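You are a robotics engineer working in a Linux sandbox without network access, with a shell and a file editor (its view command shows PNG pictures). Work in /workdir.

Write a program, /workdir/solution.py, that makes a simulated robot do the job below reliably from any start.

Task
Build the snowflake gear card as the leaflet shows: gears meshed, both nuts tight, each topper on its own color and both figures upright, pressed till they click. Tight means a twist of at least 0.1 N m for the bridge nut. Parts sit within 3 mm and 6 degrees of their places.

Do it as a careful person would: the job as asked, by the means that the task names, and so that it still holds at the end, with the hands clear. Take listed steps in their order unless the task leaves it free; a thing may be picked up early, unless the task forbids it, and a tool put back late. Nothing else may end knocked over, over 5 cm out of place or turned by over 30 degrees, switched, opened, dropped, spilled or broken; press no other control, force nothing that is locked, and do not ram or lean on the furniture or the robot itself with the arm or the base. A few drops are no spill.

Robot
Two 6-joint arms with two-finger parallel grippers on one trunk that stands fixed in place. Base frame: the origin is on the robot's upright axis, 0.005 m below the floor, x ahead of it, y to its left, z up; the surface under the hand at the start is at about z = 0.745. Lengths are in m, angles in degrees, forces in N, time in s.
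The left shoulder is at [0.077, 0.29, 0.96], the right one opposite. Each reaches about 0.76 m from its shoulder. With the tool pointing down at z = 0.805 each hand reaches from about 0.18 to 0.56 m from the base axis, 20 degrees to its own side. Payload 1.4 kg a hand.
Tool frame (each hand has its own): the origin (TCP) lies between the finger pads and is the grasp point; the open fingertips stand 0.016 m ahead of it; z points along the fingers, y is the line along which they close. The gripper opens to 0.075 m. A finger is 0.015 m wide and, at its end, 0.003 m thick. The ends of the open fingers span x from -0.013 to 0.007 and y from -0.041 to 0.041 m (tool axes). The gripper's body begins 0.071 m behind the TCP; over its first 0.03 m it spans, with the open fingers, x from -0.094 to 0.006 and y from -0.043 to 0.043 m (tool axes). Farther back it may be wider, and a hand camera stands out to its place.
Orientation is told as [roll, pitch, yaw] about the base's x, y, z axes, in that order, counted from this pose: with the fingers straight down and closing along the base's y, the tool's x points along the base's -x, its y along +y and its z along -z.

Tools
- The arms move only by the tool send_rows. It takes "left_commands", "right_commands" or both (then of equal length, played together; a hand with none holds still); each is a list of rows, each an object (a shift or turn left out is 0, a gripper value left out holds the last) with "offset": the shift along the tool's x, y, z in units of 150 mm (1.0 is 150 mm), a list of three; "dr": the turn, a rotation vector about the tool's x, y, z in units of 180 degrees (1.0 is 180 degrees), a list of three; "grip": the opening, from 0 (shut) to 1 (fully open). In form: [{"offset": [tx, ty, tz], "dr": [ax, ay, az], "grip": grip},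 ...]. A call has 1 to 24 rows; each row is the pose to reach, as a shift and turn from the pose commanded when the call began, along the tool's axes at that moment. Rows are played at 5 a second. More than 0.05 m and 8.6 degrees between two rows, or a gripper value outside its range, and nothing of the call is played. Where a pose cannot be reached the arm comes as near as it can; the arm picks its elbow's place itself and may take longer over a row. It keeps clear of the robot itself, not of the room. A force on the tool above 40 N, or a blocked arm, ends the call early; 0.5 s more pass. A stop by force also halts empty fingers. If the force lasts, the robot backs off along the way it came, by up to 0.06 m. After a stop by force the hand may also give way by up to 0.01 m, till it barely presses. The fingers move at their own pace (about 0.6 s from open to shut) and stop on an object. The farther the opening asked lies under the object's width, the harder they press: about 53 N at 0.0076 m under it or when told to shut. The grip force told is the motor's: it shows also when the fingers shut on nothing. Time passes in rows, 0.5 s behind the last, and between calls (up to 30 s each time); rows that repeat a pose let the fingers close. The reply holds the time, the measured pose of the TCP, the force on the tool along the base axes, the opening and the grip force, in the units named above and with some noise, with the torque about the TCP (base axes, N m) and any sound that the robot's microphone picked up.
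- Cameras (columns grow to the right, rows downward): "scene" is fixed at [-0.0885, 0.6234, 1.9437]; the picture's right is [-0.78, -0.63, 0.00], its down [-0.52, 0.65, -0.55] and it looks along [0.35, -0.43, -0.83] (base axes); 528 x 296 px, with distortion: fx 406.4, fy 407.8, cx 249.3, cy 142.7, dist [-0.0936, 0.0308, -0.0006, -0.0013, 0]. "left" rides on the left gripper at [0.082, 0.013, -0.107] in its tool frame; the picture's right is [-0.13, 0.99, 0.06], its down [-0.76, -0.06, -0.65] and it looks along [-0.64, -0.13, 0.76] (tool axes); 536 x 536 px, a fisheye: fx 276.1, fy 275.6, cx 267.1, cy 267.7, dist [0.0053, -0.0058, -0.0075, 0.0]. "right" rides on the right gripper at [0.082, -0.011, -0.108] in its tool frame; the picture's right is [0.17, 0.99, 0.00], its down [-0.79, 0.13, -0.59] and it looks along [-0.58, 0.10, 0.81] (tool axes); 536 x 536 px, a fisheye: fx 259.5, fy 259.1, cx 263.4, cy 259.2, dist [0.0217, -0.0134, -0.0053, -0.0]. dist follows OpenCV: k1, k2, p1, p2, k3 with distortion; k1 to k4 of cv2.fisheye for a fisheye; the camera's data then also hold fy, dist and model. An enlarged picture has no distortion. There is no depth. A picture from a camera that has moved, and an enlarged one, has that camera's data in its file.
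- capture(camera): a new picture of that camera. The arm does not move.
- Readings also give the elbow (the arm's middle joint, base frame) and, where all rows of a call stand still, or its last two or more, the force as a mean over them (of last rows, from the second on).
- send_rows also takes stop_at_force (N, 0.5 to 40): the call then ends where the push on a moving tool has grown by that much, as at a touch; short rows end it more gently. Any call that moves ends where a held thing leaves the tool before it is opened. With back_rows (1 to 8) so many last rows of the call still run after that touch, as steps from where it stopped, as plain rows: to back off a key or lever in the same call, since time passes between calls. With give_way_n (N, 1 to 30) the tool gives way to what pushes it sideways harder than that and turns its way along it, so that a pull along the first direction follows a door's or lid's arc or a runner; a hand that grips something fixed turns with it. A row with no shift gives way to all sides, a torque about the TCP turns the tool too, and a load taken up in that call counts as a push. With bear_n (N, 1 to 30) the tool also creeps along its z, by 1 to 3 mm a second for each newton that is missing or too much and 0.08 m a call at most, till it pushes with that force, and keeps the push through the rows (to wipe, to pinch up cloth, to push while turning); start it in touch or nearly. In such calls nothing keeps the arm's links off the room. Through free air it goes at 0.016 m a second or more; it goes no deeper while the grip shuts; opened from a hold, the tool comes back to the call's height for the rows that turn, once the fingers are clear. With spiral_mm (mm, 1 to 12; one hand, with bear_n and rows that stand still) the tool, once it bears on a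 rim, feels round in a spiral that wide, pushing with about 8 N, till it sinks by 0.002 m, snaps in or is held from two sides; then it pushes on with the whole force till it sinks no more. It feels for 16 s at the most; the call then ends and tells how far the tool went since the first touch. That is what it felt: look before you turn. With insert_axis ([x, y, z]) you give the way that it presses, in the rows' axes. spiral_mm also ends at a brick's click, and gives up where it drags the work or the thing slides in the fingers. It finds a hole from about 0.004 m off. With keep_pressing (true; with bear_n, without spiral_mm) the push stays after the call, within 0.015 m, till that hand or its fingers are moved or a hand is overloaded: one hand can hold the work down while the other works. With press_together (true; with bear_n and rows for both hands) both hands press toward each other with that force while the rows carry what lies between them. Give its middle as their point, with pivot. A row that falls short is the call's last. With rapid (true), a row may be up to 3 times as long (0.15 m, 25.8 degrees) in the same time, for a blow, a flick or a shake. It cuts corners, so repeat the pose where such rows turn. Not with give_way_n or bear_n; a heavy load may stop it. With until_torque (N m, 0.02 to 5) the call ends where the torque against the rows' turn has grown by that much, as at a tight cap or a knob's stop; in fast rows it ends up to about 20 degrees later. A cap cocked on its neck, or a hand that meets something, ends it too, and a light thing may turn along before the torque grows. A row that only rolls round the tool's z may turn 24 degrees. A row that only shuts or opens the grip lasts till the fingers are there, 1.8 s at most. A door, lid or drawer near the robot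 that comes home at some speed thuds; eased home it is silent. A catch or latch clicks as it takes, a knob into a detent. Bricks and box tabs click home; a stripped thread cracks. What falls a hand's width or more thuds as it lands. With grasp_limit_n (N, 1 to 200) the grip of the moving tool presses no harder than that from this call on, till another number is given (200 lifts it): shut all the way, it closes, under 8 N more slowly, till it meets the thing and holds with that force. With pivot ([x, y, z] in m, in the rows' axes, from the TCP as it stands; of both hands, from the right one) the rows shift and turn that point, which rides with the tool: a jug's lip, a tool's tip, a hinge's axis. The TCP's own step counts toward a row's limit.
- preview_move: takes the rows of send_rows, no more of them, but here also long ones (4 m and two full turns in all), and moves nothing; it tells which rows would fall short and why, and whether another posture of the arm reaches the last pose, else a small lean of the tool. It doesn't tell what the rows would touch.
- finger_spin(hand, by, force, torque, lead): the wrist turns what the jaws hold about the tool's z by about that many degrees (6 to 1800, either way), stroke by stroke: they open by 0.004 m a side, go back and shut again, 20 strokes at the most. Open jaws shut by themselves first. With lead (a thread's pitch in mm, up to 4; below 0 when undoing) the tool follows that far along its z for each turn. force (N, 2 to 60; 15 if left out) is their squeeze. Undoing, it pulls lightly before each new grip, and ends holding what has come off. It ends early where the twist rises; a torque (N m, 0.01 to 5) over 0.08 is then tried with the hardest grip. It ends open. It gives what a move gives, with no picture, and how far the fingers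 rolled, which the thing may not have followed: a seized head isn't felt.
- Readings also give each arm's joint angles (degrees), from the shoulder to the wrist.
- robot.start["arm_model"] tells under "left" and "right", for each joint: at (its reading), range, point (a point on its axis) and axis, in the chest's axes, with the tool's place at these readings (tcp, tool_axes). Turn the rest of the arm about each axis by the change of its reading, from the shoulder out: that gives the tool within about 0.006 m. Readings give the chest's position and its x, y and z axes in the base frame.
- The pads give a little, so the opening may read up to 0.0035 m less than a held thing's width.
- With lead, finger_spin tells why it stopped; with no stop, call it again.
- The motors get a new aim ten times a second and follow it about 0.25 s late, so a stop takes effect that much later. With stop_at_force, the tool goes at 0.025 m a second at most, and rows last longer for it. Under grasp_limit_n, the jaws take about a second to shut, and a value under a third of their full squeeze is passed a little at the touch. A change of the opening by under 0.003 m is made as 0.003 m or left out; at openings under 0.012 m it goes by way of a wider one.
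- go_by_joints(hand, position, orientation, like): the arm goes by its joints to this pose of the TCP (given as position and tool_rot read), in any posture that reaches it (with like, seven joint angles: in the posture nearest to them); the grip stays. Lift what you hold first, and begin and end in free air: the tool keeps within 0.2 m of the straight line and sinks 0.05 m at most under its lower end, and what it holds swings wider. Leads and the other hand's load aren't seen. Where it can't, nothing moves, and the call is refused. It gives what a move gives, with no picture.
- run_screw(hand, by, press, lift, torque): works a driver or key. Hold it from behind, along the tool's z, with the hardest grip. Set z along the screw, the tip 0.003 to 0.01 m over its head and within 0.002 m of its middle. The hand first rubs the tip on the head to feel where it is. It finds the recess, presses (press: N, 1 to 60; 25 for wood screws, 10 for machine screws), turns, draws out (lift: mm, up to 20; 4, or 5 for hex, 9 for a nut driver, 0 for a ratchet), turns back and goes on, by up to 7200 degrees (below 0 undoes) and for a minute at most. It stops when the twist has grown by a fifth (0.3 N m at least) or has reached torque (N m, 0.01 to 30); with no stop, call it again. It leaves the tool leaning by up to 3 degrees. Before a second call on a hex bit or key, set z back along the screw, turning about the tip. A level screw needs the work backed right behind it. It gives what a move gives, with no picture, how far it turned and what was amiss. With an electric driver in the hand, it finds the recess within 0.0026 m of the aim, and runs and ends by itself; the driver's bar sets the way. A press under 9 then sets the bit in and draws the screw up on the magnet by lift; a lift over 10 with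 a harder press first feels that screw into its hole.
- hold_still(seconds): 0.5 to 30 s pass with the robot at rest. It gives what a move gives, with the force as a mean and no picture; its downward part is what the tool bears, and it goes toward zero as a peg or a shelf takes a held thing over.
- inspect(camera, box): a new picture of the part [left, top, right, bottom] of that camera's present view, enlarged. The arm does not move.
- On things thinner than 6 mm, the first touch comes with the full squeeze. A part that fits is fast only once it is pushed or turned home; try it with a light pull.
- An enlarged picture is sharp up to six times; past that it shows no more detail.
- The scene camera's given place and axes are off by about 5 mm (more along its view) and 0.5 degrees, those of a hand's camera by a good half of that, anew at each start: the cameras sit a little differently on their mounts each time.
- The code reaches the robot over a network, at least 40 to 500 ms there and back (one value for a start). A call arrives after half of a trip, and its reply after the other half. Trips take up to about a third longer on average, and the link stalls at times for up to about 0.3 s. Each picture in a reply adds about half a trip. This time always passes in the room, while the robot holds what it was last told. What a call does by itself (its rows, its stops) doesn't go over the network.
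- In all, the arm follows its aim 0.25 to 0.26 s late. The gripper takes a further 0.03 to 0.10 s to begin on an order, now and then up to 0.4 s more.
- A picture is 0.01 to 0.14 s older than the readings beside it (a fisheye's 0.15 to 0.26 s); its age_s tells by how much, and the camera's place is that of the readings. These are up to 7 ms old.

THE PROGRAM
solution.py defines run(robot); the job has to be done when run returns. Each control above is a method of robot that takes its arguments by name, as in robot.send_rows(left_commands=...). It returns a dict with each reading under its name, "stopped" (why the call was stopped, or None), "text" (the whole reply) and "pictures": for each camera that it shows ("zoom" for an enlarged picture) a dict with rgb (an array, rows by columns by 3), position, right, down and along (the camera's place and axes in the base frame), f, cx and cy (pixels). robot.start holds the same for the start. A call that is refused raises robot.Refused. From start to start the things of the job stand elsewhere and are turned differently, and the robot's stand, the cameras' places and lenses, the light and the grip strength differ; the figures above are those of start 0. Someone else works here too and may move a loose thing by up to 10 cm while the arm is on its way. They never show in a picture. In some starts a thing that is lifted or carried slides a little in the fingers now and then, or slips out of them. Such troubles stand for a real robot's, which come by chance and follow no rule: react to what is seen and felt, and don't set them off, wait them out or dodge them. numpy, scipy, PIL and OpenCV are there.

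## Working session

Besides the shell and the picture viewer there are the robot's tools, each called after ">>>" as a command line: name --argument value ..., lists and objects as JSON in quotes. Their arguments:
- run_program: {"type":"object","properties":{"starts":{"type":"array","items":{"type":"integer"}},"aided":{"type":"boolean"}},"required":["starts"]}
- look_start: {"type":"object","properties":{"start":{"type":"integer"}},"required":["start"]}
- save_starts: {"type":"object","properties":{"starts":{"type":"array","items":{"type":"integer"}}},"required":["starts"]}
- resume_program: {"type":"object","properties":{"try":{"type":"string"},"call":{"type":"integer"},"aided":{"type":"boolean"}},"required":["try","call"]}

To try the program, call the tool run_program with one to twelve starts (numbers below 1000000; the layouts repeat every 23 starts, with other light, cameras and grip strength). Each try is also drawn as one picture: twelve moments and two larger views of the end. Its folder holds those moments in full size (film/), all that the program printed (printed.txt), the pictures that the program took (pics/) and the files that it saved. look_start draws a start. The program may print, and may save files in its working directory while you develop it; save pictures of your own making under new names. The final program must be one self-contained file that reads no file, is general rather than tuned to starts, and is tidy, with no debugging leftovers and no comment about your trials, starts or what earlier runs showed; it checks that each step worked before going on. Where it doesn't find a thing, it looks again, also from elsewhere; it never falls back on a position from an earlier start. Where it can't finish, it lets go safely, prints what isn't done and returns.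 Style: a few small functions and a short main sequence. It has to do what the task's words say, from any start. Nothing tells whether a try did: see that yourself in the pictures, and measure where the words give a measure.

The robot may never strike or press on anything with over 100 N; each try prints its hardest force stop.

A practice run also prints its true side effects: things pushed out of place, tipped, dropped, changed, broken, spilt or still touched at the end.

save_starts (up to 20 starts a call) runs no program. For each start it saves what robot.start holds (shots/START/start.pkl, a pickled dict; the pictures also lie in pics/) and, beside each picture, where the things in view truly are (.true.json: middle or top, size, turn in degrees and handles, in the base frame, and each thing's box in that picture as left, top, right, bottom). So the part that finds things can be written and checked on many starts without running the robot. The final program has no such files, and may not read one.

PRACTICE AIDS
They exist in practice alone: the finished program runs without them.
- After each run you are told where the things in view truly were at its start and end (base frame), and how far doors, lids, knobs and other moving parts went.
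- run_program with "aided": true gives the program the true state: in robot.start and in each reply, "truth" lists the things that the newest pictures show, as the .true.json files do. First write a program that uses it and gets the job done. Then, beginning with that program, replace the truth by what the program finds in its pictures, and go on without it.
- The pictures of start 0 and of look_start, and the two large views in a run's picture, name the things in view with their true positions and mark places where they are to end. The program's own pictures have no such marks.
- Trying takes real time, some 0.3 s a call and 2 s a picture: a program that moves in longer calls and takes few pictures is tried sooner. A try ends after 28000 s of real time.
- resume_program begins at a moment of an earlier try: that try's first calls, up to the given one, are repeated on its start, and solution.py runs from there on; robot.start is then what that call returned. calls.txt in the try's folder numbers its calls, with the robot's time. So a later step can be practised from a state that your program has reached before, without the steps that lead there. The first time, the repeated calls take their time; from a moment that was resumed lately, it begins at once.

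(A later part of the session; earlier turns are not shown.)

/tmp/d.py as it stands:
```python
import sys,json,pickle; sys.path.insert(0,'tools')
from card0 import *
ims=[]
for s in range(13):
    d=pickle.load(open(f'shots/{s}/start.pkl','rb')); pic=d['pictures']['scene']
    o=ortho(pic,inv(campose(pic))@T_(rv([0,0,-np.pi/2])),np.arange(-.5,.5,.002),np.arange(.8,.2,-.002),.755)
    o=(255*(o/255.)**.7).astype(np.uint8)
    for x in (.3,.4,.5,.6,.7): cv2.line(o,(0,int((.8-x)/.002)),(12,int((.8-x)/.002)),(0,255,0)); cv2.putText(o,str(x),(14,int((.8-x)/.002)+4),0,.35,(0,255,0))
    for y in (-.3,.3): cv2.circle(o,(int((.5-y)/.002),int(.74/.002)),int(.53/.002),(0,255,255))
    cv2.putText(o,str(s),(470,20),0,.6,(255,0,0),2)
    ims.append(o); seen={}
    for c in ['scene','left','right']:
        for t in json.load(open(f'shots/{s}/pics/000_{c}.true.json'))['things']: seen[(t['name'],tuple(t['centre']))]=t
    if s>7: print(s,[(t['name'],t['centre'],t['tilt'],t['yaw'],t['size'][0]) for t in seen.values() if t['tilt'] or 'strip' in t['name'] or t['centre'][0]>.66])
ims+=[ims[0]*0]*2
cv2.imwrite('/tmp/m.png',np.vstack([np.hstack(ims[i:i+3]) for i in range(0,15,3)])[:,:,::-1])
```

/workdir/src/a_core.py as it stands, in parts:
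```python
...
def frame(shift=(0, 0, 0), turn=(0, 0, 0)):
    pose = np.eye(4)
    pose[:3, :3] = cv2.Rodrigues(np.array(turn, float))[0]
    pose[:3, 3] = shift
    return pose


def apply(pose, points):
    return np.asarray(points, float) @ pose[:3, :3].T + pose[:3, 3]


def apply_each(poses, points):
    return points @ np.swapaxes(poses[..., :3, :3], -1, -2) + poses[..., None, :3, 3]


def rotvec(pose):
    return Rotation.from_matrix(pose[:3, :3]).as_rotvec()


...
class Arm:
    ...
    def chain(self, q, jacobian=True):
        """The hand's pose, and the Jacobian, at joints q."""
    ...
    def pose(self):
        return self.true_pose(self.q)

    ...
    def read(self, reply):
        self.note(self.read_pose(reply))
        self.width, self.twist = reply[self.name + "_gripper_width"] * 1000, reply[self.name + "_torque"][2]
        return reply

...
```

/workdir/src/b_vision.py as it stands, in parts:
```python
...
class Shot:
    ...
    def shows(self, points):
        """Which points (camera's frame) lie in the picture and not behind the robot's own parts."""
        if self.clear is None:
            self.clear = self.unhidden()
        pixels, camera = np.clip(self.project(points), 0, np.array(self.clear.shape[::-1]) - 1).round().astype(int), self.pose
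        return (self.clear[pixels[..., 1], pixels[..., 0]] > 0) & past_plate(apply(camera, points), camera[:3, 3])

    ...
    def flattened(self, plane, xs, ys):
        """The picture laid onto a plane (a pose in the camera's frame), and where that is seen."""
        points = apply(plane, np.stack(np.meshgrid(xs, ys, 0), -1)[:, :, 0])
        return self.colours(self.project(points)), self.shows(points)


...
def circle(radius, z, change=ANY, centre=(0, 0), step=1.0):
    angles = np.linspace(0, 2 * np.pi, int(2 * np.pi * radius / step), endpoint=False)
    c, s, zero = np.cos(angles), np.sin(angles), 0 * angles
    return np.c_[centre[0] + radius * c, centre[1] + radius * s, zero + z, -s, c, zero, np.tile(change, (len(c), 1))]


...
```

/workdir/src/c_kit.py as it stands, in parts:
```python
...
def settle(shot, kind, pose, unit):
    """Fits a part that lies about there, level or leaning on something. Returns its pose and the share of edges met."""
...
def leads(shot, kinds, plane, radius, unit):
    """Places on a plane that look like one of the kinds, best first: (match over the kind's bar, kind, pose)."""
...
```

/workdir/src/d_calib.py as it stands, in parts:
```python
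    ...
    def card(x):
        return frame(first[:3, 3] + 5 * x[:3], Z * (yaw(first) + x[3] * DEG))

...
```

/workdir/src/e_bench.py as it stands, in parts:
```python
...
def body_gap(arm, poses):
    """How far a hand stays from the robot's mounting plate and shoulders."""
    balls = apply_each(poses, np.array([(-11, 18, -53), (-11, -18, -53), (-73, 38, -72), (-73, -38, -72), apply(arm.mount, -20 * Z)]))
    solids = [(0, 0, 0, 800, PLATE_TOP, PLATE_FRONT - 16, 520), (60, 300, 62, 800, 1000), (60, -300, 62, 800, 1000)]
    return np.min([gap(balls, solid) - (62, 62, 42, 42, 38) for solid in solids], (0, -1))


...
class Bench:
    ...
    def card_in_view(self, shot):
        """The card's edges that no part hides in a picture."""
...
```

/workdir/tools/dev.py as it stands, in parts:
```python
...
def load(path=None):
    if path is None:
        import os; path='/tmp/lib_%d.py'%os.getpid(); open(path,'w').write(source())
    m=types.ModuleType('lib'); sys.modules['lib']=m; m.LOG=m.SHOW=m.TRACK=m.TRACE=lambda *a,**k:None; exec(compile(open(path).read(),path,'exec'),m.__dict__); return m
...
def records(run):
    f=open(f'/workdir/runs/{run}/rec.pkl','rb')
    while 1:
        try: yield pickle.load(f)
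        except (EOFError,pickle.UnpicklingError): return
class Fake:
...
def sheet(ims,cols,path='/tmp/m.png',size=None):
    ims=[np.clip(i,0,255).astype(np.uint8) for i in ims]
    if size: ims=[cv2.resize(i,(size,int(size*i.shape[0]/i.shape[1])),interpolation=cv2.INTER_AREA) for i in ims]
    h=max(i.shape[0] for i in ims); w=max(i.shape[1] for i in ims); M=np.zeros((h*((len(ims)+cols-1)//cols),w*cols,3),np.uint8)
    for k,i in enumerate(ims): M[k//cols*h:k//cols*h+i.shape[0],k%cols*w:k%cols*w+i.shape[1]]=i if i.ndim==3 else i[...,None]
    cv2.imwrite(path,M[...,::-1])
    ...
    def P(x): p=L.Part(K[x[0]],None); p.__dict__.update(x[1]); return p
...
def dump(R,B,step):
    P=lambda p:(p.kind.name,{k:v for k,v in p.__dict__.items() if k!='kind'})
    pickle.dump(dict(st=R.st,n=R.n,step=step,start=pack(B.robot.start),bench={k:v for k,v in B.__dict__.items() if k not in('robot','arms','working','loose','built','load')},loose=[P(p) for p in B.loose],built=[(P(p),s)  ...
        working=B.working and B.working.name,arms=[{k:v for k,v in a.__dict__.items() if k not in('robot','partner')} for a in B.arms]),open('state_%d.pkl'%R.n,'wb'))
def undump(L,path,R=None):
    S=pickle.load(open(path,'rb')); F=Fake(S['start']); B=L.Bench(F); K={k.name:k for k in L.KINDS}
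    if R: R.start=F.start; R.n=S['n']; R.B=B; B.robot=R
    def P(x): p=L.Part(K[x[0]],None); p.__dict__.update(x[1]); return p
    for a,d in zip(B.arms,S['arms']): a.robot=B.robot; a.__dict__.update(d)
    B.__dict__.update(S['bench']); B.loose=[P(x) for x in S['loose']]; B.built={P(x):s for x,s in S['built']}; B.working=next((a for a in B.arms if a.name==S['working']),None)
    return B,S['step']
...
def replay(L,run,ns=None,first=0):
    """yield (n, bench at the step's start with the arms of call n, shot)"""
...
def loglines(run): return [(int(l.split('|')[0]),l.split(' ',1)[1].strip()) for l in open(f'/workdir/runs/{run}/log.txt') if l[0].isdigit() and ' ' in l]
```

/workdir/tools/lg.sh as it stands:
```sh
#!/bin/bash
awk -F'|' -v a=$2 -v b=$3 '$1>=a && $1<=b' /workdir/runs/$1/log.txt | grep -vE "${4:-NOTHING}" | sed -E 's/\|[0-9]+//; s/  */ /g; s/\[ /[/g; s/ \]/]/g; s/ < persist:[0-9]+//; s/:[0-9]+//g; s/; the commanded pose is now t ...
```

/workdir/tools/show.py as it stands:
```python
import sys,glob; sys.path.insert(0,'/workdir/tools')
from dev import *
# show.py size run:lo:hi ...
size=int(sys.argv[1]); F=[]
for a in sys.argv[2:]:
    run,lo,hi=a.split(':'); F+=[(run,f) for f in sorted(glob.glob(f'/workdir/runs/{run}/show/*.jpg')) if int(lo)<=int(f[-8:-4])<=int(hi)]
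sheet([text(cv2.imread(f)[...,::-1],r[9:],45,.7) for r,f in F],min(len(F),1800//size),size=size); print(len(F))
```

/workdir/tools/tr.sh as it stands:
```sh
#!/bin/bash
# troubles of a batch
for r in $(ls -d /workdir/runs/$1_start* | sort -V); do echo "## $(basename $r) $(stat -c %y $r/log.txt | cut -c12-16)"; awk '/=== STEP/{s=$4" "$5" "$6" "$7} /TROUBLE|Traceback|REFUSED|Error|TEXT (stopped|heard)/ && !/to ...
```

```bash
cd /workdir && cat /tmp/h2.py; python /tmp/h2.py 032 | cut -c1-200 | head -40; python /tmp/h2.py 033 | cut -c1-200 | head -40; N=8 tools/tr.sh 033
```

```text
import sys,re; sys.path.insert(0,'/workdir/tools')
from dev import *
for run in sorted(glob.glob(f'runs/{sys.argv[1]}_start*')):
    run=run[5:]; step=None; looks=0; last=''
    for n,l in loglines(run):
        l=re.sub(r'\s+',' ',l)
        if l.startswith('PICK'): step=l[5:].split('[')[0]; looks=0
        if l.startswith('seen'):
            looks+=1; v=np.array(list(map(float,re.findall(r'-?\d+\.\d*',last))))
            if norm(v[1:4])>(1.5 if looks>1 else 4) or norm(v[4:7])>(3 if looks>1 else 9): print(run[9:],n,step,looks,last)
        if 'held thing' in l or 'thud' in l: print(run[9:],n,step,looks,l[:60])
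        last=l; norm=np.linalg.norm
0 251 spacer None 0.6 left lean 10  3 track 0.84 5 [ 0.03 -0.01 0.1 ] [ 0. -0.04 67.2 ] tilt 0.1
0 278 spacer None 0.6 right lean 10  4 track 0.72 5 [ 0.03 0.01 -0.06] [ -0.09 0.04 -22.97] tilt 0.1
0 409 nut None 0.8 left lean 10  1 track 0.73 5 [-0.14 1.04 -0.15] [ 0.77 -0.02 -117.66] tilt 0.4
1 186 blue gear None 1.0 left lean 15  2 track 0.95 3 [-0.74 0.73 -1.73] [ 0.05 0.18 -0.08] tilt 0.6
1 371 nut None 1.6 left lean 10  3 track 0.78 5 [ 0.53 0.03 -0.46] [ 0.06 -0.5 -61.21] tilt 0.7
1 762 gingerbread man None 1.1 right lean 10  4 track 0.86 3 [ 0.05 -0.2 4.72] [-2.38 0. -0.11] tilt 4.5
1 788 gingerbread man None 0.9 right lean 10  1 track 0.86 3 [-1.85 0.08 -0.47] [-11.3 0.09 1.13] tilt 12.9
1 792 gingerbread man None 0.9 right lean 10  2 track 0.91 3 [-1.29 0.28 -0.62] [-4.55 2.03 11.06] tilt 6.4
1 818 gingerbread man None 0.9 right lean 10  1 track 0.87 3 [-1.06 -0.56 -0.45] [-10.08 0.04 1.21] tilt 11.9
1 822 gingerbread man None 0.9 right lean 10  2 track 0.92 3 [-1.29 0.41 -1.37] [-4.85 1.61 14.09] tilt 6.6
1 848 gingerbread man None 0.9 right lean 10  1 track 0.86 3 [-1.71 0.01 -0.07] [-11.12 -0.01 1. ] tilt 12.5
1 851 gingerbread man None 0.9 right lean 10  1 TEXT stopped in row 23 (right hand): the held thing left the
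10 502 strip None 5.8 left lean 30  0 TEXT stopped in row 6 (left hand): the held thing left the t
10 504 strip None 5.8 left lean 30  0 TROUBLE 3 play:217 < follow:234 < glide:256 < lift:259 < pic
10 1063 topper pink 2.4 right lean 20  4 track 0.88 5 [ 0.17 -0.25 3.94] [-2.29 -4.5 1.92] tilt 4.1
10 1103 topper pink 0.3 right lean 10  4 track 0.90 5 [ 0.38 -0.27 3.58] [ 4.87 4.36 -178.09] tilt 4.5
10 1187 topper pink 0.5 right lean 15  4 track 0.38 3 [-0.39 1.25 0.7 ] [1.82 6.71 1.11] tilt 6.5
11 268 spacer None 2.9 left lean 0  2 track 0.48 5 [ 0.14 -0.18 -0.22] [ -0.73 0.19 -52.46] tilt 1.0
11 850 topper green 1.2 right lean 20  2 track 0.89 3 [ 0.17 0.26 -0.03] [ 3.07 0.7 -0.2 ] tilt 2.4
11 864 topper green 1.2 right lean 20  4 track 0.88 5 [ 0.79 -0.28 5.26] [ -1.15 -2.38 116.77] tilt 2.1
11 893 topper green 0.9 right lean 15  2 track 0.86 3 [ 0.08 -0.09 0.03] [ 3.15 -0.42 -0.17] tilt 3.3
11 947 topper green 0.4 right lean 10  4 track 0.90 3 [-0.42 -0.47 1.45] [-6.33 0.88 1.87] tilt 6.9
11 977 topper green 0.5 right lean 5  1 track 0.86 5 [ 4.25 1.45 -0.76] [0.47 1.8 1.17] tilt 3.0
11 1072 topper green 7.4 right lean 5  2 track 0.89 3 [-0.37 -0.19 -0.02] [-4.37 3.11 -0.51] tilt 6.0
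11 1103 topper green 0.5 right lean 10  2 track 0.94 3 [0.52 0.28 0.02] [5.35 4.34 0.55] tilt 6.7
3 316 strip None 9.1 left lean 40  0 TEXT stopped in row 6 (left hand): the held thing left the t
3 318 strip None 9.1 left lean 40  0 TROUBLE 0 play:217 < follow:234 < glide:256 < lift:259 < pic
3 371 strip None 8.4 left lean 35  1 TEXT stopped in row 9 (left hand): the held thing left the t
4 120 mug None 1.0 left lean 10  1 track 1.00 3 [ 3.41 -2.58 -0.21] [-0. 0.21 -9.74] tilt 1.4
7 263 spacer None 2.6 left lean -5  2 track 0.51 5 [-0.03 -0.11 0.16] [ -0.14 -0.03 -73.44] tilt 0.2
7 266 spacer None 2.6 left lean -5  3 track 0.50 5 [ 0.02 0.03 -0.04] [ -0.03 -0.03 -73.62] tilt 0.0
8 264 spacer None 1.3 right lean 5  3 track 0.49 5 [ 0.03 -0. -0.25] [ -0.01 0.21 -23.61] tilt 0.1
8 269 spacer None 1.3 right lean 5  4 track 0.75 5 [0.09 0. 0.06] [ 0.05 -0.56 -23.71] tilt 0.6
8 274 spacer None 1.3 right lean 5  5 track 0.59 5 [-0.14 0.03 -0.06] [ 0.08 0.77 -23.54] tilt 0.6
8 562 nut None 2.8 right lean 5  4 track 0.43 5 [-0.3 -0.33 0.47] [-0.62 -0.19 25.46] tilt 0.8
8 854 topper green 0.9 right lean 10  4 track 0.84 3 [ 0.64 -0.73 0.71] [ 3.72 -4.71 -0.59] tilt 5.7
8 883 topper green 0.5 right lean 10  2 track 0.90 3 [0.29 0.18 0.19] [ 4.4 -1.28 -0.14] tilt 10.6
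8 896 topper green 0.5 right lean 10  4 track 0.85 3 [ 0.72 -0.26 0.11] [ 5.77 -2. -0.44] tilt 6.4
8 926 topper green 0.6 right lean 10  2 track 0.90 3 [ 1.1 -0.21 -0.46] [ 6.49 -3.5 -0.29] tilt 7.0
9 180 yellow gear None 1.0 left lean 15  6 track 0.98 5 [ 0.1 -0.18 0.09] [ -0.27 1.14 -12.9 ] tilt 0.8
10 124 red gear None 1.9 left lean 25 roll 0  3 track 0.94 5 [-1.4 0.59 -3.32] [ 0.29 0.42 65.62] tilt 0.3
10 319 strip None 20.9 right lean -15 roll 0  2 track 0.79 3 [ 0.3 -0.35 -3.42] [ 0.45 -2.56 0.05] tilt 3.1
11 271 spacer None 8.5 right lean -25 roll 0  1 track 0.61 3 [ 3.87 1.35 -2.15] [ 1.24 -6.4 0. ] tilt 14.6
11 274 spacer None 8.5 right lean -25 roll 0  2 track 0.54 5 [ 1.88 0.51 -0.78] [ 8.29 -7.59 66.05] tilt 10.5
11 277 spacer None 8.5 right lean -25 roll 0  3 track 0.59 5 [-2.54 2.37 6.12] [-0.35 21.58 66.9 ] tilt 20.5
23 495 nut None 1.2 right lean 15 roll 0  1 TEXT stopped in row 9 (right hand): the held thing left the 
23 497 nut None 1.2 right lean 15 roll 0  1 TROUBLE 0 play:223 < follow:246 < swing:260 < swing:887 < tr
24 870 mug None 2.9 right lean 15 roll 0  5 track 1.00 3 [-0.43 0.03 0.37] [-3.22 0.12 -0.07] tilt 3.1
25 156 yellow gear None 4.4 left lean 35 roll 0  0 TEXT stopped in row 3 (left hand): the held thing left the t
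25 158 yellow gear None 4.4 left lean 35 roll 0  0 TROUBLE 0 play:223 < follow:246 < lower:276 < take:1264 < fe
25 315 strip None 19.2 right lean -20 roll 0  2 track 0.88 5 [ 0.1 -0.5 0.23] [-4.02 0. 0.03] tilt 3.9
25 926 mug None 0.9 right lean 10 roll 0  1 track 1.00 3 [-1.75 2.97 0.7 ] [-0.15 0.43 -9.1 ] tilt 0.9
25 943 mug None 0.9 right lean 10 roll 0  4 track 0.91 3 [0.57 0.31 1.07] [6.25 1.88 0.85] tilt 6.1
28 296 spacer None 7.3 right lean 15 roll 0  5 track 0.81 5 [ 0.05 0.01 -0.07] [-0.06 0.1 30.15] tilt 0.2
28 780 mug None 2.7 left lean 25 roll 0  1 track 1.00 3 [ 1.97 -2.01 1.18] [-0.15 -0.11 -9.09] tilt 0.2
29 894 topper red 4.1 left lean 25 roll 0  2 track 0.70 3 [ 0.26 -0.15 -0.21] [-3.06 -0.04 -1.25] tilt 3.3
3 385 nut None 2.3 left lean 20 roll 0  1 TEXT stopped in row 8 (left hand): the held thing left the t
3 387 nut None 2.3 left lean 20 roll 0  1 TROUBLE 1 play:223 < follow:246 < swing:260 < swing:887 < tr
30 301 spacer None 1.4 right lean 20 roll 0  4 track 0.75 5 [-0. -0.04 0.02] [ 0.64 -0.73 31.97] tilt 0.4
30 970 mug None 2.0 left lean 15 roll 0  3 track 0.59 5 [3.36 2.66 3.58] [ 7.13 -1.24 6.59] tilt 7.5
30 991 mug None 2.0 left lean 15 roll 0  5 track 0.58 5 [-1.8 -0.8 -3.42] [-2.98 5.1 -2.3 ] tilt 6.1
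30 1003 mug None 2.0 left lean 15 roll 0  6 track 0.64 5 [ 0.64 -0.14 2.07] [ 0.91 -1.81 0.24] tilt 2.1
31 282 spacer None 1.5 right lean 5 roll 0  3 track 0.49 5 [ 0.08 0.03 -0.09] [ -0.27 -0.34 -23.67] tilt 0.7
31 471 nut None 3.0 right lean 0 roll 0  2 track 0.44 5 [-0.12 -0.03 0.22] [ 0.47 0.57 -15.18] tilt 1.2
31 479 nut None 3.0 right lean 0 roll 0  4 track 0.42 5 [ 0. 0.07 -0.08] [ 0.08 -0.01 -15.02] tilt 0.5
32 745 gingerbread man None 3.9 right lean -10 roll 0  2 track 0.93 3 [0.24 0.07 1.74] [-3.61 0.47 0.61] tilt 3.7
32 784 mug None 1.6 left lean 20 roll 0  1 track 0.96 6 [5.16 2.76 0.52] [ -1.06 0.55 -14.55] tilt 1.0
4 120 mug None 0.6 left lean 10 roll 0  1 track 1.00 3 [ 2.76 -3. 0.51] [ 0.06 -0.04 -9.94] tilt 1.1
4 347 spacer None 0.8 right lean 15 roll 0  6 track 0.88 5 [-0.02 -0.03 0.05] [ -0.18 -0.02 -53.06] tilt 0.3
4 878 mug None 2.8 left lean 25 roll 0  1 track 0.99 3 [3.98 0.94 0.3 ] [ 0.07 0.08 -8.63] tilt 0.6
## 033_start3 21:47
[9 left nut] 348|752 TROUBLE 0 sight < take < relay < clear_the_way < fit_part the part is not where it was
[9 left nut] 385|852 TEXT stopped in row 8 (left hand): the held thing left the tool
[9 left nut] 387|854 TROUBLE 1 play < follow < swing < swing < travel < carry < fetch < fit_part stopped in row 8 (left hand): the held thing left the tool
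[9 left nut] 401|879 TROUBLE 2 sight < examine < clear_the_way < fit_part the part is not where it was
[9 left nut] 420|919 TROUBLE 3 sight < examine < set_aside < clear_the_way < fit_part the part is not where it was
## 033_start4 21:40
[4 pink gear] 220|443 TROUBLE 0 look < lift < fetch < fit_part < fit_gear the part is not in the hand as it should be
## 033_start10 21:48
[8 bridge strip] 294|537 TROUBLE 0 sight < examine < clear_the_way < fit_part the part is not where it was
[15 blue topper] 752|1272 TROUBLE 0 sight < take < fetch < fit_part the part is not where it was
## 033_start11 20:47
[8 bridge strip] 288|605 TROUBLE 0 play < follow < swing < swing < travel < take < relay < clear_the_way < fit_part out of reach
[8 bridge strip] 304|673 TROUBLE 1 play < follow < swing < swing < travel < take < relay < clear_the_way < fit_part out of reach
[8 bridge strip] 322|742 TROUBLE 2 play < follow < glide < take < relay < clear_the_way < fit_part out of reach
[8 bridge strip] 340|812 TROUBLE 3 play < follow < glide < take < relay < clear_the_way < fit_part out of reach
[8 bridge strip] 356|879 TROUBLE 4 play < follow < swing < swing < travel < take < relay < clear_the_way < fit_part out of reach
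[8 bridge strip] 374|948 TROUBLE 5 play < follow < glide < take < relay < clear_the_way < fit_part out of reach
[8 bridge strip] 392|1017 TROUBLE 6 play < follow < glide < take < relay < clear_the_way < fit_part out of reach
[8 bridge strip] 408|1085 TROUBLE 7 play < follow < swing < swing < travel < take < relay < clear_the_way < fit_part out of reach
## 033_start23 21:44
[11 right nut] 495|1096 TEXT stopped in row 9 (right hand): the held thing left the tool
[11 right nut] 497|1098 TROUBLE 0 play < follow < swing < swing < travel < carry < fetch < fit_part stopped in row 9 (right hand): the held thing left the tool
[11 right nut] 510|1131 TROUBLE 1 sight < examine < clear_the_way < fit_part the part is not where it was
## 033_start24 21:41
[19 gingerbread man] 781|1328 TROUBLE 0 look < slide_on < fit_part the part is not in the hand as it should be
## 033_start25 21:50
[2 yellow gear] 156|339 TEXT stopped in row 3 (left hand): the held thing left the tool
[2 yellow gear] 158|341 TROUBLE 0 play < follow < lower < take < fetch < fit_part < fit_gear stopped in row 3 (left hand): the held thing left the tool
[8 bridge strip] 311|646 TROUBLE 0 carry < fetch < fit_part the part's place is out of reach
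[8 bridge strip] 344|724 TROUBLE 1 play < follow < glide < slide_on < fit_part out of reach
[9 left nut] 393|838 TROUBLE 0 take < fetch < fit_part the fingers missed the part
[9 left nut] 406|869 TROUBLE 1 sight < examine < clear_the_way < fit_part the part is not where it was
## 033_start28 21:39
## 033_start29 21:50
## 033_start30 21:57
## 033_start31 21:38
## 033_start32 21:34
```

```bash
cd /workdir && python tools/show.py 440 033_start3:405:440
```

```text
4
```

View /tmp/m.png

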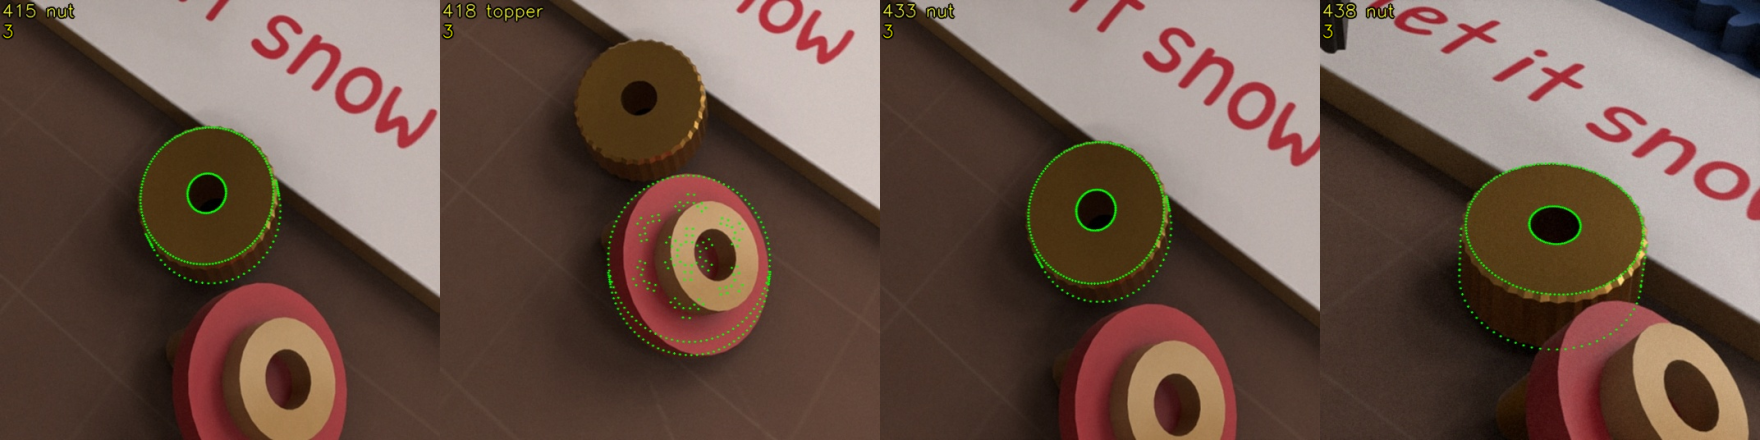

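```bash
cd /workdir && cat > /tmp/q1.py <<'E'
import sys,re; sys.path.insert(0,'/workdir/tools')
from dev import *
L=load(); from lib import *
for run in sorted(glob.glob('runs/03[23]_start*')):
    run=run[5:]; ns={n:l for n,l in loglines(run) if l.startswith('TEXT') and 'reach' in l}
    if not ns: continue
    f=min(glob.glob(f'/workdir/runs/{run}/state_*.pkl'),key=lambda f:int(f.split('_')[-1][:-4])); B,_=undump(L,f); A={a.name:a for a in B.arms}
    for n,(name,kw,r,tag) in enumerate(records(run)):
        if n in ns:
            a=A['left' if 'left_commands' in kw else 'right']; a.read(r); P=a.chain(a.q,False)
            balls = apply_each(P, np.array([(-11, 18, -53), (-11, -18, -53), (-73, 38, -72), (-73, -38, -72), apply(a.mount, -20 * Z)]))
            solids = [(0, 0, 0, 800, PLATE_TOP, PLATE_FRONT - 16, 520), (60, 300, 62, 800, 1000), (60, -300, 62, 800, 1000)]
            print(run,n,a.name,P[:3,3],'true-read',(a.pose-P)[:3,3],rotvec(inv(P)@a.pose)/DEG,'gap read %.1f true %.1f'%(body_gap(a,P),body_gap(a,a.pose)),(gap(balls,solids[0])-(62,62,42,42,38)).round(),ns[n][5:170])
E
python /tmp/q1.py | cut -c1-330 | head -30
```

```text
032_start0 668 right [510.1 -81.  797.1] true-read [ 0.06 -6.66 -0.81] [1.75 2.02 3.2 ] gap read 208.5 true 211.6 [297. 297. 374. 374. 208.] right hand out of reach, approached as far as the arm can: row 1 (row 1: the arm can't take that pose from this posture; short by 0.0 m and 3.0 degrees)
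032_start10 396 right [308.7 -38.9 822. ] true-read [ 15.52 -14.22  10.15] [ 0.5   3.09 -3.25] gap read 91.7 true 107.1 [ 92. 122. 129. 193.  96.] right hand out of reach, approached as far as the arm can: row 13 (row 13: joint 4 at its end (1 is at the shoulder); short by 0.007 m and 5.0 degrees)
032_start10 404 right [314.7 -30.  836.4] true-read [ 15.   -14.6    9.18] [ 0.44  3.17 -3.3 ] gap read 96.2 true 111.2 [ 96. 126. 134. 198.  97.] right hand out of reach, approached as far as the arm can: row 4 (row 4: joint 4 at its end (1 is at the shoulder); short by 0.009 m and 0.0 degrees)
032_start10 1065 right [ 462.1 -165.3  797.5] true-read [ 9.16 -5.81 -2.39] [ 0.23  3.6  -2.94] gap read 143.1 true 157.6 [232. 237. 293. 305. 143.] right hand out of reach, approached as far as the arm can: row 1 (row 1: the arm can't take that pose from this posture; short by 0.0 m and 5.0 degrees)
033_start11 286 right [231.2  47.2 812.3] true-read [ 6.96 -5.9  -1.71] [-0.79  1.54  0.06] gap read 1.6 true 9.6 [ 2. 37. 11. 86. 39.] right hand out of reach, approached as far as the arm can: row 11 (row 11: the arm would meet the robot's body; short by 0.004 m and 0.0 degrees)
033_start11 302 right [231.3  45.4 814.6] true-read [ 6.28 -5.57 -1.74] [-0.79  1.54 -0.09] gap read 1.7 true 8.9 [ 2. 37. 11. 86. 40.] right hand out of reach, approached as far as the arm can: row 10 (row 10: the arm would meet the robot's body; short by 0.003 m and 1.0 degrees)
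033_start11 320 right [225.1  34.8 812. ] true-read [ 6.98 -5.03 -0.58] [-0.89  1.34 -0.02] gap read -3.7 true 4.3 [-4. 32.  6. 81. 45.] right hand out of reach, approached as far as the arm can: row 1 (row 1: the arm would meet the robot's body; short by 0.009 m and 1.0 degrees)
033_start11 338 right [227.1  45.1 811.8] true-read [ 6.74 -5.75 -1.7 ] [-0.78  1.54 -0.06] gap read -2.6 true 5.0 [-3. 33.  7. 82. 37.] right hand out of reach, approached as far as the arm can: row 1 (row 1: the arm would meet the robot's body; short by 0.007 m and 1.0 degrees)
033_start11 354 right [229.5  44.8 811.3] true-read [ 5.31 -4.49 -1.05] [-0.75  1.41 -0.35] gap read 0.1 true 6.3 [ 0. 36. 10. 85. 38.] right hand out of reach, approached as far as the arm can: row 10 (row 10: the arm would meet the robot's body; short by 0.003 m and 1.0 degrees)
033_start11 372 right [229.3  43.9 805.8] true-read [ 5.27 -4.44 -0.97] [-0.76  1.4  -0.28] gap read 0.1 true 6.2 [ 0. 36. 10. 85. 35.] right hand out of reach, approached as far as the arm can: row 2 (row 2: the arm would meet the robot's body; short by 0.003 m and 0.0 degrees)
033_start11 390 right [226.6  45.8 809.8] true-read [ 7.04 -5.89 -1.67] [-0.79  1.53  0.03] gap read -2.9 true 5.0 [-3. 33.  6. 81. 36.] right hand out of reach, approached as far as the arm can: row 1 (row 1: the arm would meet the robot's body; short by 0.013 m and 1.0 degrees)
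033_start11 406 right [231.2  45.4 811.7] true-read [ 5.17 -4.55 -1.28] [-0.78  1.44 -0.27] gap read 1.8 true 7.8 [ 2. 37. 12. 87. 38.] right hand out of reach, approached as far as the arm can: row 10 (row 10: the arm would meet the robot's body; short by 0.004 m and 1.0 degrees)
033_start23 648 right [511.1 -77.4 799.4] true-read [ 0.58 -6.1  -0.87] [1.65 2.32 3.13] gap read 204.7 true 208.1 [296. 301. 370. 379. 205.] right hand out of reach, approached as far as the arm can: row 1 (row 1: the arm can't take that pose from this posture; short by 0.0 m and 3.0 degrees)
033_start32 577 right [ 495.3 -105.7  786. ] true-read [-2.32 -3.45 -0.87] [-0.68 -0.62  4.17] gap read 265.5 true 262.9 [265. 299. 285. 357. 271.] right hand out of reach, approached as far as the arm can: row 1 (row 1: the arm can't take that pose from this posture; short by 0.0 m and 3.0 degrees)
```

```bash
cd /workdir && cat > /tmp/q2.py <<'E'
import sys,re; sys.path.insert(0,'/workdir/tools')
from dev import *
L=load(); from lib import *
res={}; ims=[]
for run in sorted(glob.glob('runs/03[23]_start*')):
    run=run[5:]; want={}; kind=None
    for n,l in loglines(run):
        if l.startswith('PICK'): kind=MAN if 'ginger' in l else MUG if 'mug' in l else None
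        if l.startswith('track'): nt=n
        if l.startswith('FREE True') and kind: want[nt]=(kind,n)
    S={n:(B,s) for n,B,s in replay(L,run,set(want)|{v[1] for v in want.values()})}
    for nt,(kind,nc) in want.items():
        B,s=S[nc]; seen,sh=fit(s,B.card_in_view(s),inv(s.pose)@B.card,B.unit,(24,16,12,8,4,2,2),(9,9,3,.02,.02,.1)); card=s.pose@seen
        seat=card@frame(np.array([*PEGS[kind is MUG],0])*B.unit); z=S[nt][1]
        p,sh2=fit(z,kind,inv(z.pose)@seat,B.unit,(32,24,16,12,8,5,3,2),(4,4,3,.06,.06,.1)); off=inv(seat)@z.pose@p
        p2,sh3=fit(z,kind,inv(z.pose)@seat@frame(off[:3,3]*(1,1,0),Z*yaw(off)),B.unit,(12,8,5,3,2),(4,4,.01,1e-4,1e-4,.1)); off2=inv(seat)@z.pose@p2
        if sh>.7 and sh2>.7 and abs(off[2,3])<2: print(run,kind.name[:3],'%.2f %.2f'%(sh,sh2),off[:3,3],rotvec(off)/DEG,off2[:2,3]/B.unit,'%.2f'%sh3); res.setdefault(kind.name,[]).append(np.r_[off[:3,3]/B.unit,off2[:2,3]/B.unit])
for k,v in res.items(): print(k,np.median(v,0),np.std(v,0))
E
python /tmp/q2.py | sort -k2,2 -s; tools/lg.sh 033_start30 935 1030 "press|card"
```

```text
mug [-0.26  0.39  0.22 -0.29  0.63] [0.09 0.07 0.12 0.1  0.14]
032_start5 gin 0.83 0.83 [ 0.11 -0.58  0.91] [-0.17 -0.27  0.24] [0.01 0.3 ] 0.79
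033_start10 gin 0.91 0.92 [-0.43 -0.91  0.99] [ 0.17 -0.11  0.05] [-0.49  0.9 ] 0.80
033_start23 gin 0.93 0.95 [-0.06 -1.79  1.15] [ 0.02 -0.03  0.02] [-0.16  1.89] 0.74
033_start24 gin 0.94 0.80 [-0.25 -0.83  1.19] [-0.05 -0.19 -0.03] [-0.34  0.63] 0.65
033_start25 gin 0.95 0.83 [-0.46 -0.78  1.1 ] [ 0.02 -0.18 -0.02] [-0.5   0.83] 0.70
033_start28 gin 0.91 0.82 [-0.42 -0.53  0.96] [ 0.08 -0.29 -0.19] [-0.37  0.73] 0.70
033_start29 gin 0.87 0.95 [-0.41 -1.12  0.79] [ 0.07 -0.07  0.11] [-0.48  1.25] 0.81
033_start30 gin 0.96 0.77 [-0.21 -0.71  1.71] [ 0.01 -0.18 -0.02] [-0.17  0.75] 0.50
033_start31 gin 0.98 0.85 [0.08 0.43 2.  ] [ 0.5   0.73 -0.04] [ 0.31 -0.22] 0.63
033_start32 gin 0.95 0.82 [-0.29 -0.67  1.61] [-0.1  -0.26  0.02] [-0.22  0.68] 0.58
033_start4 gin 0.94 0.78 [-0.51 -0.56  1.07] [ 0.03 -0.29 -0.04] [-0.29  0.75] 0.63
gingerbread man [-0.24 -0.56  0.85 -0.29  0.75] [0.16 0.37 0.28 0.23 0.5 ]
033_start10 mug 0.92 0.82 [-0.34  0.64 -0.01] [ 0.36  0.07 -0.33] [-0.25  0.45] 0.82
033_start23 mug 0.89 0.88 [-0.36  0.37  0.53] [-0.    0.09 -0.19] [-0.27  0.75] 0.88
033_start24 mug 0.92 0.90 [-0.44  0.49  0.19] [ 0.13  0.11 -0.23] [-0.39  0.55] 0.90
033_start25 mug 0.95 0.88 [-0.32  0.42  0.26] [0.08 0.16 0.14] [-0.29  0.51] 0.88
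033_start28 mug 0.89 0.94 [-0.32  0.49  0.36] [-0.07  0.13  0.  ] [-0.34  0.87] 0.93
033_start29 mug 0.90 0.80 [-0.33  0.6   0.17] [ 0.15  0.12 -0.23] [-0.25  0.55] 0.80
033_start31 mug 0.90 0.84 [-0.42  0.48  0.41] [ 0.17  0.07 -0.07] [-0.31  0.63] 0.84
033_start32 mug 0.91 0.86 [-0.42  0.42  0.4 ] [0.05 0.07 0.22] [-0.45  0.78] 0.85
033_start4 mug 0.91 0.92 [-0.04  0.61  0.3 ] [0.11 0.17 1.13] [-0.06  0.78] 0.92
935 lower 16 [0.67 1.07 0.64] bias [0. 0. 0.]
936 gripped 29.0 of 30.5 [0.03 1.48 -0.88]
938 track 0.73 5 [-0.83 -0.49 -0.66] [0.3 -0.1 0.19] tilt 0.7
938 seen [154.5 -110.75 29.33] [0.79 -0.6 -118.4]
938 carry 0.2
942 track 0.71 5 [-0.15 0.06 0.1] [-0.14 0.58 0.02] tilt 0.8
942 seen [0.11 -0. 26.4] [-0.36 0.58 -0.33]
945 track 0.88 3 [0.01 -0.06 -0.01] [0.02 -0.42 -0.04] tilt 0.0
945 seen [0.02 -0.22 11.88] [0.01 -0.19 -0.32]
946 at [-0.39 -0.8 2.72] -0.02
947 TEXT heard: snap
948 ON after 0 False
950 track 0.80 5 [0.02 0.18 -0.26] [0.14 -0.28 -0.06] tilt 0.2
951 FREE True [-0. 0. -0.] [-0. -0. -0.]
952 === STEP 20 mug cpu 167
954 track 1.00 3 [0.21 -0.39 1.98] [0.24 -0.07 -0.] tilt 0.8
954 WAY mug 2.0 inf
954 PICK mug None 2.0 left lean 15 roll 0 [409.91 381.31 752.55]
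957 track 1.00 3 [-0.16 -0.86 -0.21] [0.31 0.28 -0.08] tilt 0.5
959 lower 16 [-1.23 -1.19 0.19] bias [0. 0. 0.]
960 gripped 36.4 of 38.1 [-1.22 -1.22 0.18]
962 track 0.89 3 [-2.22 -0.89 -0.19] [-0.01 -0.01 -1.24] tilt 0.6
962 seen [-395.03 -64. 26.75] [-0.65 0.28 -154.54]
962 carry 1.0
967 track 0.82 5 [-0.01 -0.15 -0.13] [-0.06 -0.07 -0.08] tilt 0.1
967 seen [-1.93 -0.16 24.19] [0.1 0.38 0.56]
970 track 0.59 5 [3.36 2.66 3.58] [7.13 -1.24 6.59] tilt 7.5
970 seen [-2.83 3.77 16.35] [7.43 -1.17 6.74]
971 at [3.21 0.21 8.99] 0.01
974 at [0.71 2.98 6.45] -0.03
980 track 0.57 5 [-0.18 0.44 0.06] [-0.37 0.85 -1.45] tilt 0.3
980 seen [-2.02 3.39 7.73] [0.28 0.62 -1.05]
981 at [-2.93 0.11 8.16] -0.03
984 at [1.59 5.75 8.42] -0.04
991 track 0.58 5 [-1.8 -0.8 -3.42] [-2.98 5.1 -2.3] tilt 6.1
991 seen [-3.75 -3.02 7.39] [-3.52 5.43 -1.94]
992 at [1.61 -0.77 4.8] -0.06
995 at [3.17 2.59 5.67] -0.06
1003 track 0.64 5 [0.64 -0.14 2.07] [0.91 -1.81 0.24] tilt 2.1
1003 seen [-0.68 -1.45 10.96] [0.69 -1.58 0.28]
1004 at [-1.71 1.7 6.58] 0.01
1007 at [-0.71 2.81 3.11] -0.04
1008 TEXT heard: snap
1009 ON after 3 rubbed
1011 track 0.46 5 [-0.39 -1.71 -1.93] [2.85 -1.27 -1.42] tilt 3.5
1011 FREE False [-0.87 2.7 2.07] [0.46 0.4 -0.02]
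1019 END
```

```bash
cd /workdir && python tools/show.py 450 033_start30:945:950 033_start30:962:1011 033_start24:770:782
```

```text
10
```

View /tmp/m.png

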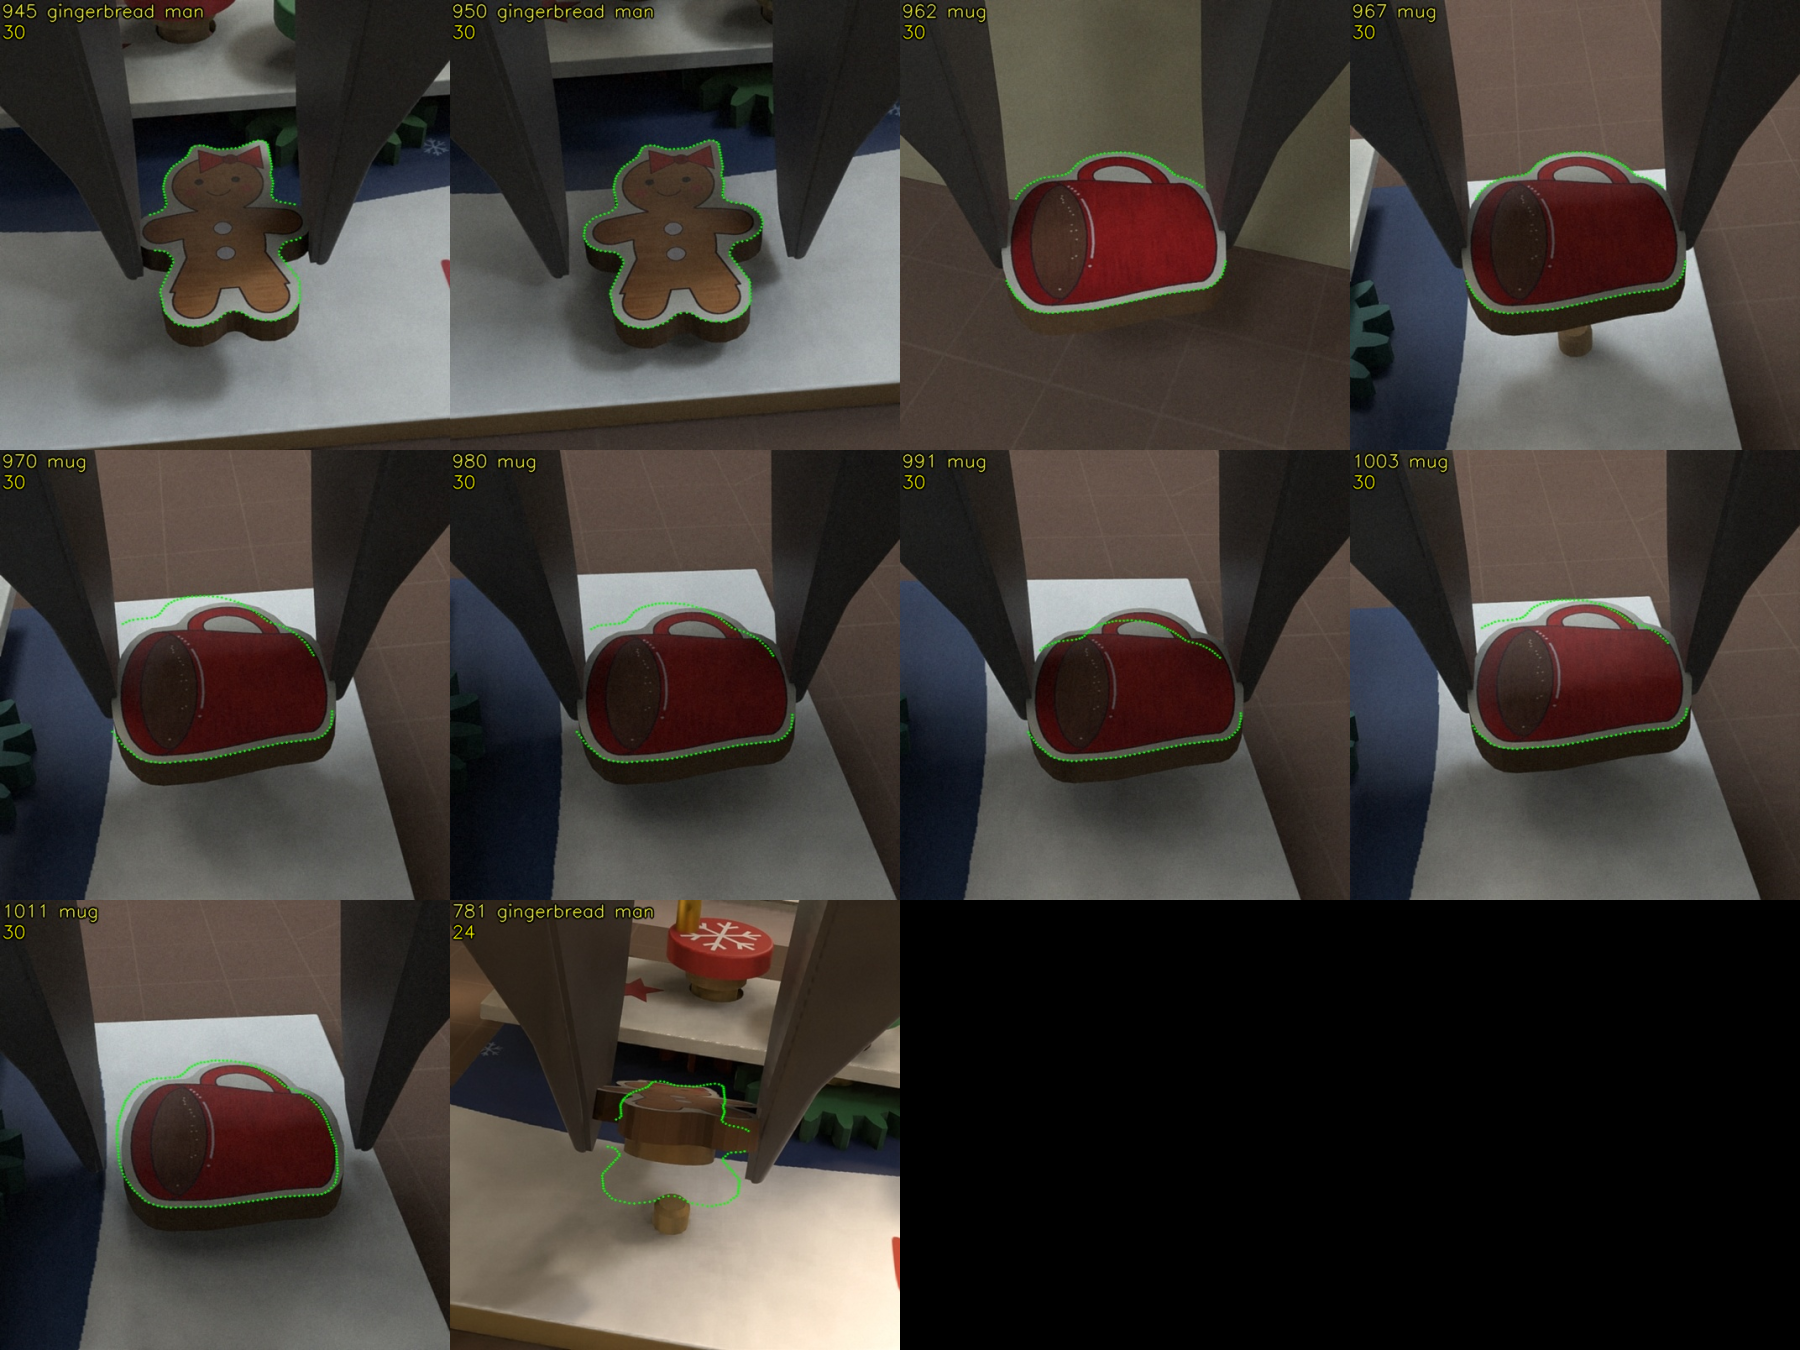

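```bash
cd /workdir && cat > /tmp/q3.py <<'E'
import sys,re; sys.path.insert(0,'/workdir/tools')
from dev import *
L=load(); from lib import *
# collect all figure zoom pictures with a good pose
out=[]
for run in sorted(glob.glob('runs/033_start*')):
    run=run[5:]; want={}; kind=None; ph=None
    for n,l in loglines(run):
        if l.startswith('=== STEP'): kind=MAN if 'ginger' in l else MUG if 'mug' in l else None; ph='loose'
        if l.startswith('gripped'): ph='held'
        if l.startswith('ON after'): ph='free'
        if l.startswith('TROUBLE'): ph='loose'
        if l.startswith('track') and kind: want[n]=(kind,ph)
    for n,B,s in replay(L,run,set(want)):
        kind,ph=want[n]; cam=s.pose; best=(None,0)
        zs=[B.card[2,3]+4,B.card[2,3]+11] if ph!='held' else [apply(s.arm.pose,(3,0,15))[2]+7]
        for z in zs:
            pt=cam[:3,3]+cam[:3,2]*(z-cam[2,3])/cam[2,2]
            for m,_,pose in leads(s,[kind],frame(pt),50,B.unit)[:2]:
                r=settle(s,kind,pose,B.unit)
                if r[1]>best[1]: best=r
        if best[0] is None: continue
        s.shows(np.ones((1,3))); a=s.arm; T=inv(cam)@best[0]
        out.append(dict(run=run,n=n,kind=kind.name,ph=ph,T=T,share=best[1],unit=B.unit,cam=cam,rgb=s.rgb,clear=s.clear,focal=s.focal,centre=s.centre))
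pickle.dump(out,open('/tmp/figs.pkl','wb')); print(len(out))
E
python /tmp/q3.py; cat > /tmp/q4.py <<'E'
import sys,re; sys.path.insert(0,'/workdir/tools')
from dev import *
L=load(); from lib import *
class S(Shot):
    def __init__(s,d): s.__dict__.update(d); s.bend=None
    @property
    def pose(s): return s.cam
D=[S(d) for d in pickle.load(open('/tmp/figs.pkl','rb'))]
if __name__=='__main__':
  ims=[]; g=(np.arange(900)-449.5)/24
  for k in (MAN,MUG):
    F=[]
    for s in D:
        if s.kind==k.name and s.ph=='loose' and s.share>.93: f,m=s.flattened(s.T,g*s.unit,-g*s.unit); F.append(f/np.percentile(f[150:750,150:750,1],97)*230)
    im=np.clip(np.mean(F,0),0,255).astype(np.uint8); np.save('/tmp/mean_%s.npy'%k.name[:3],im); print(len(F))
    for p in k.edges: cv2.circle(im,(int((p[0]*24+449.5)*8),int((449.5-p[1]*24)*8)),10,(0,255,0),-1,cv2.LINE_AA,3)
    ims.append(im)
  sheet(ims,2)
E
python /tmp/q4.py
```

```text
99
4
4
```

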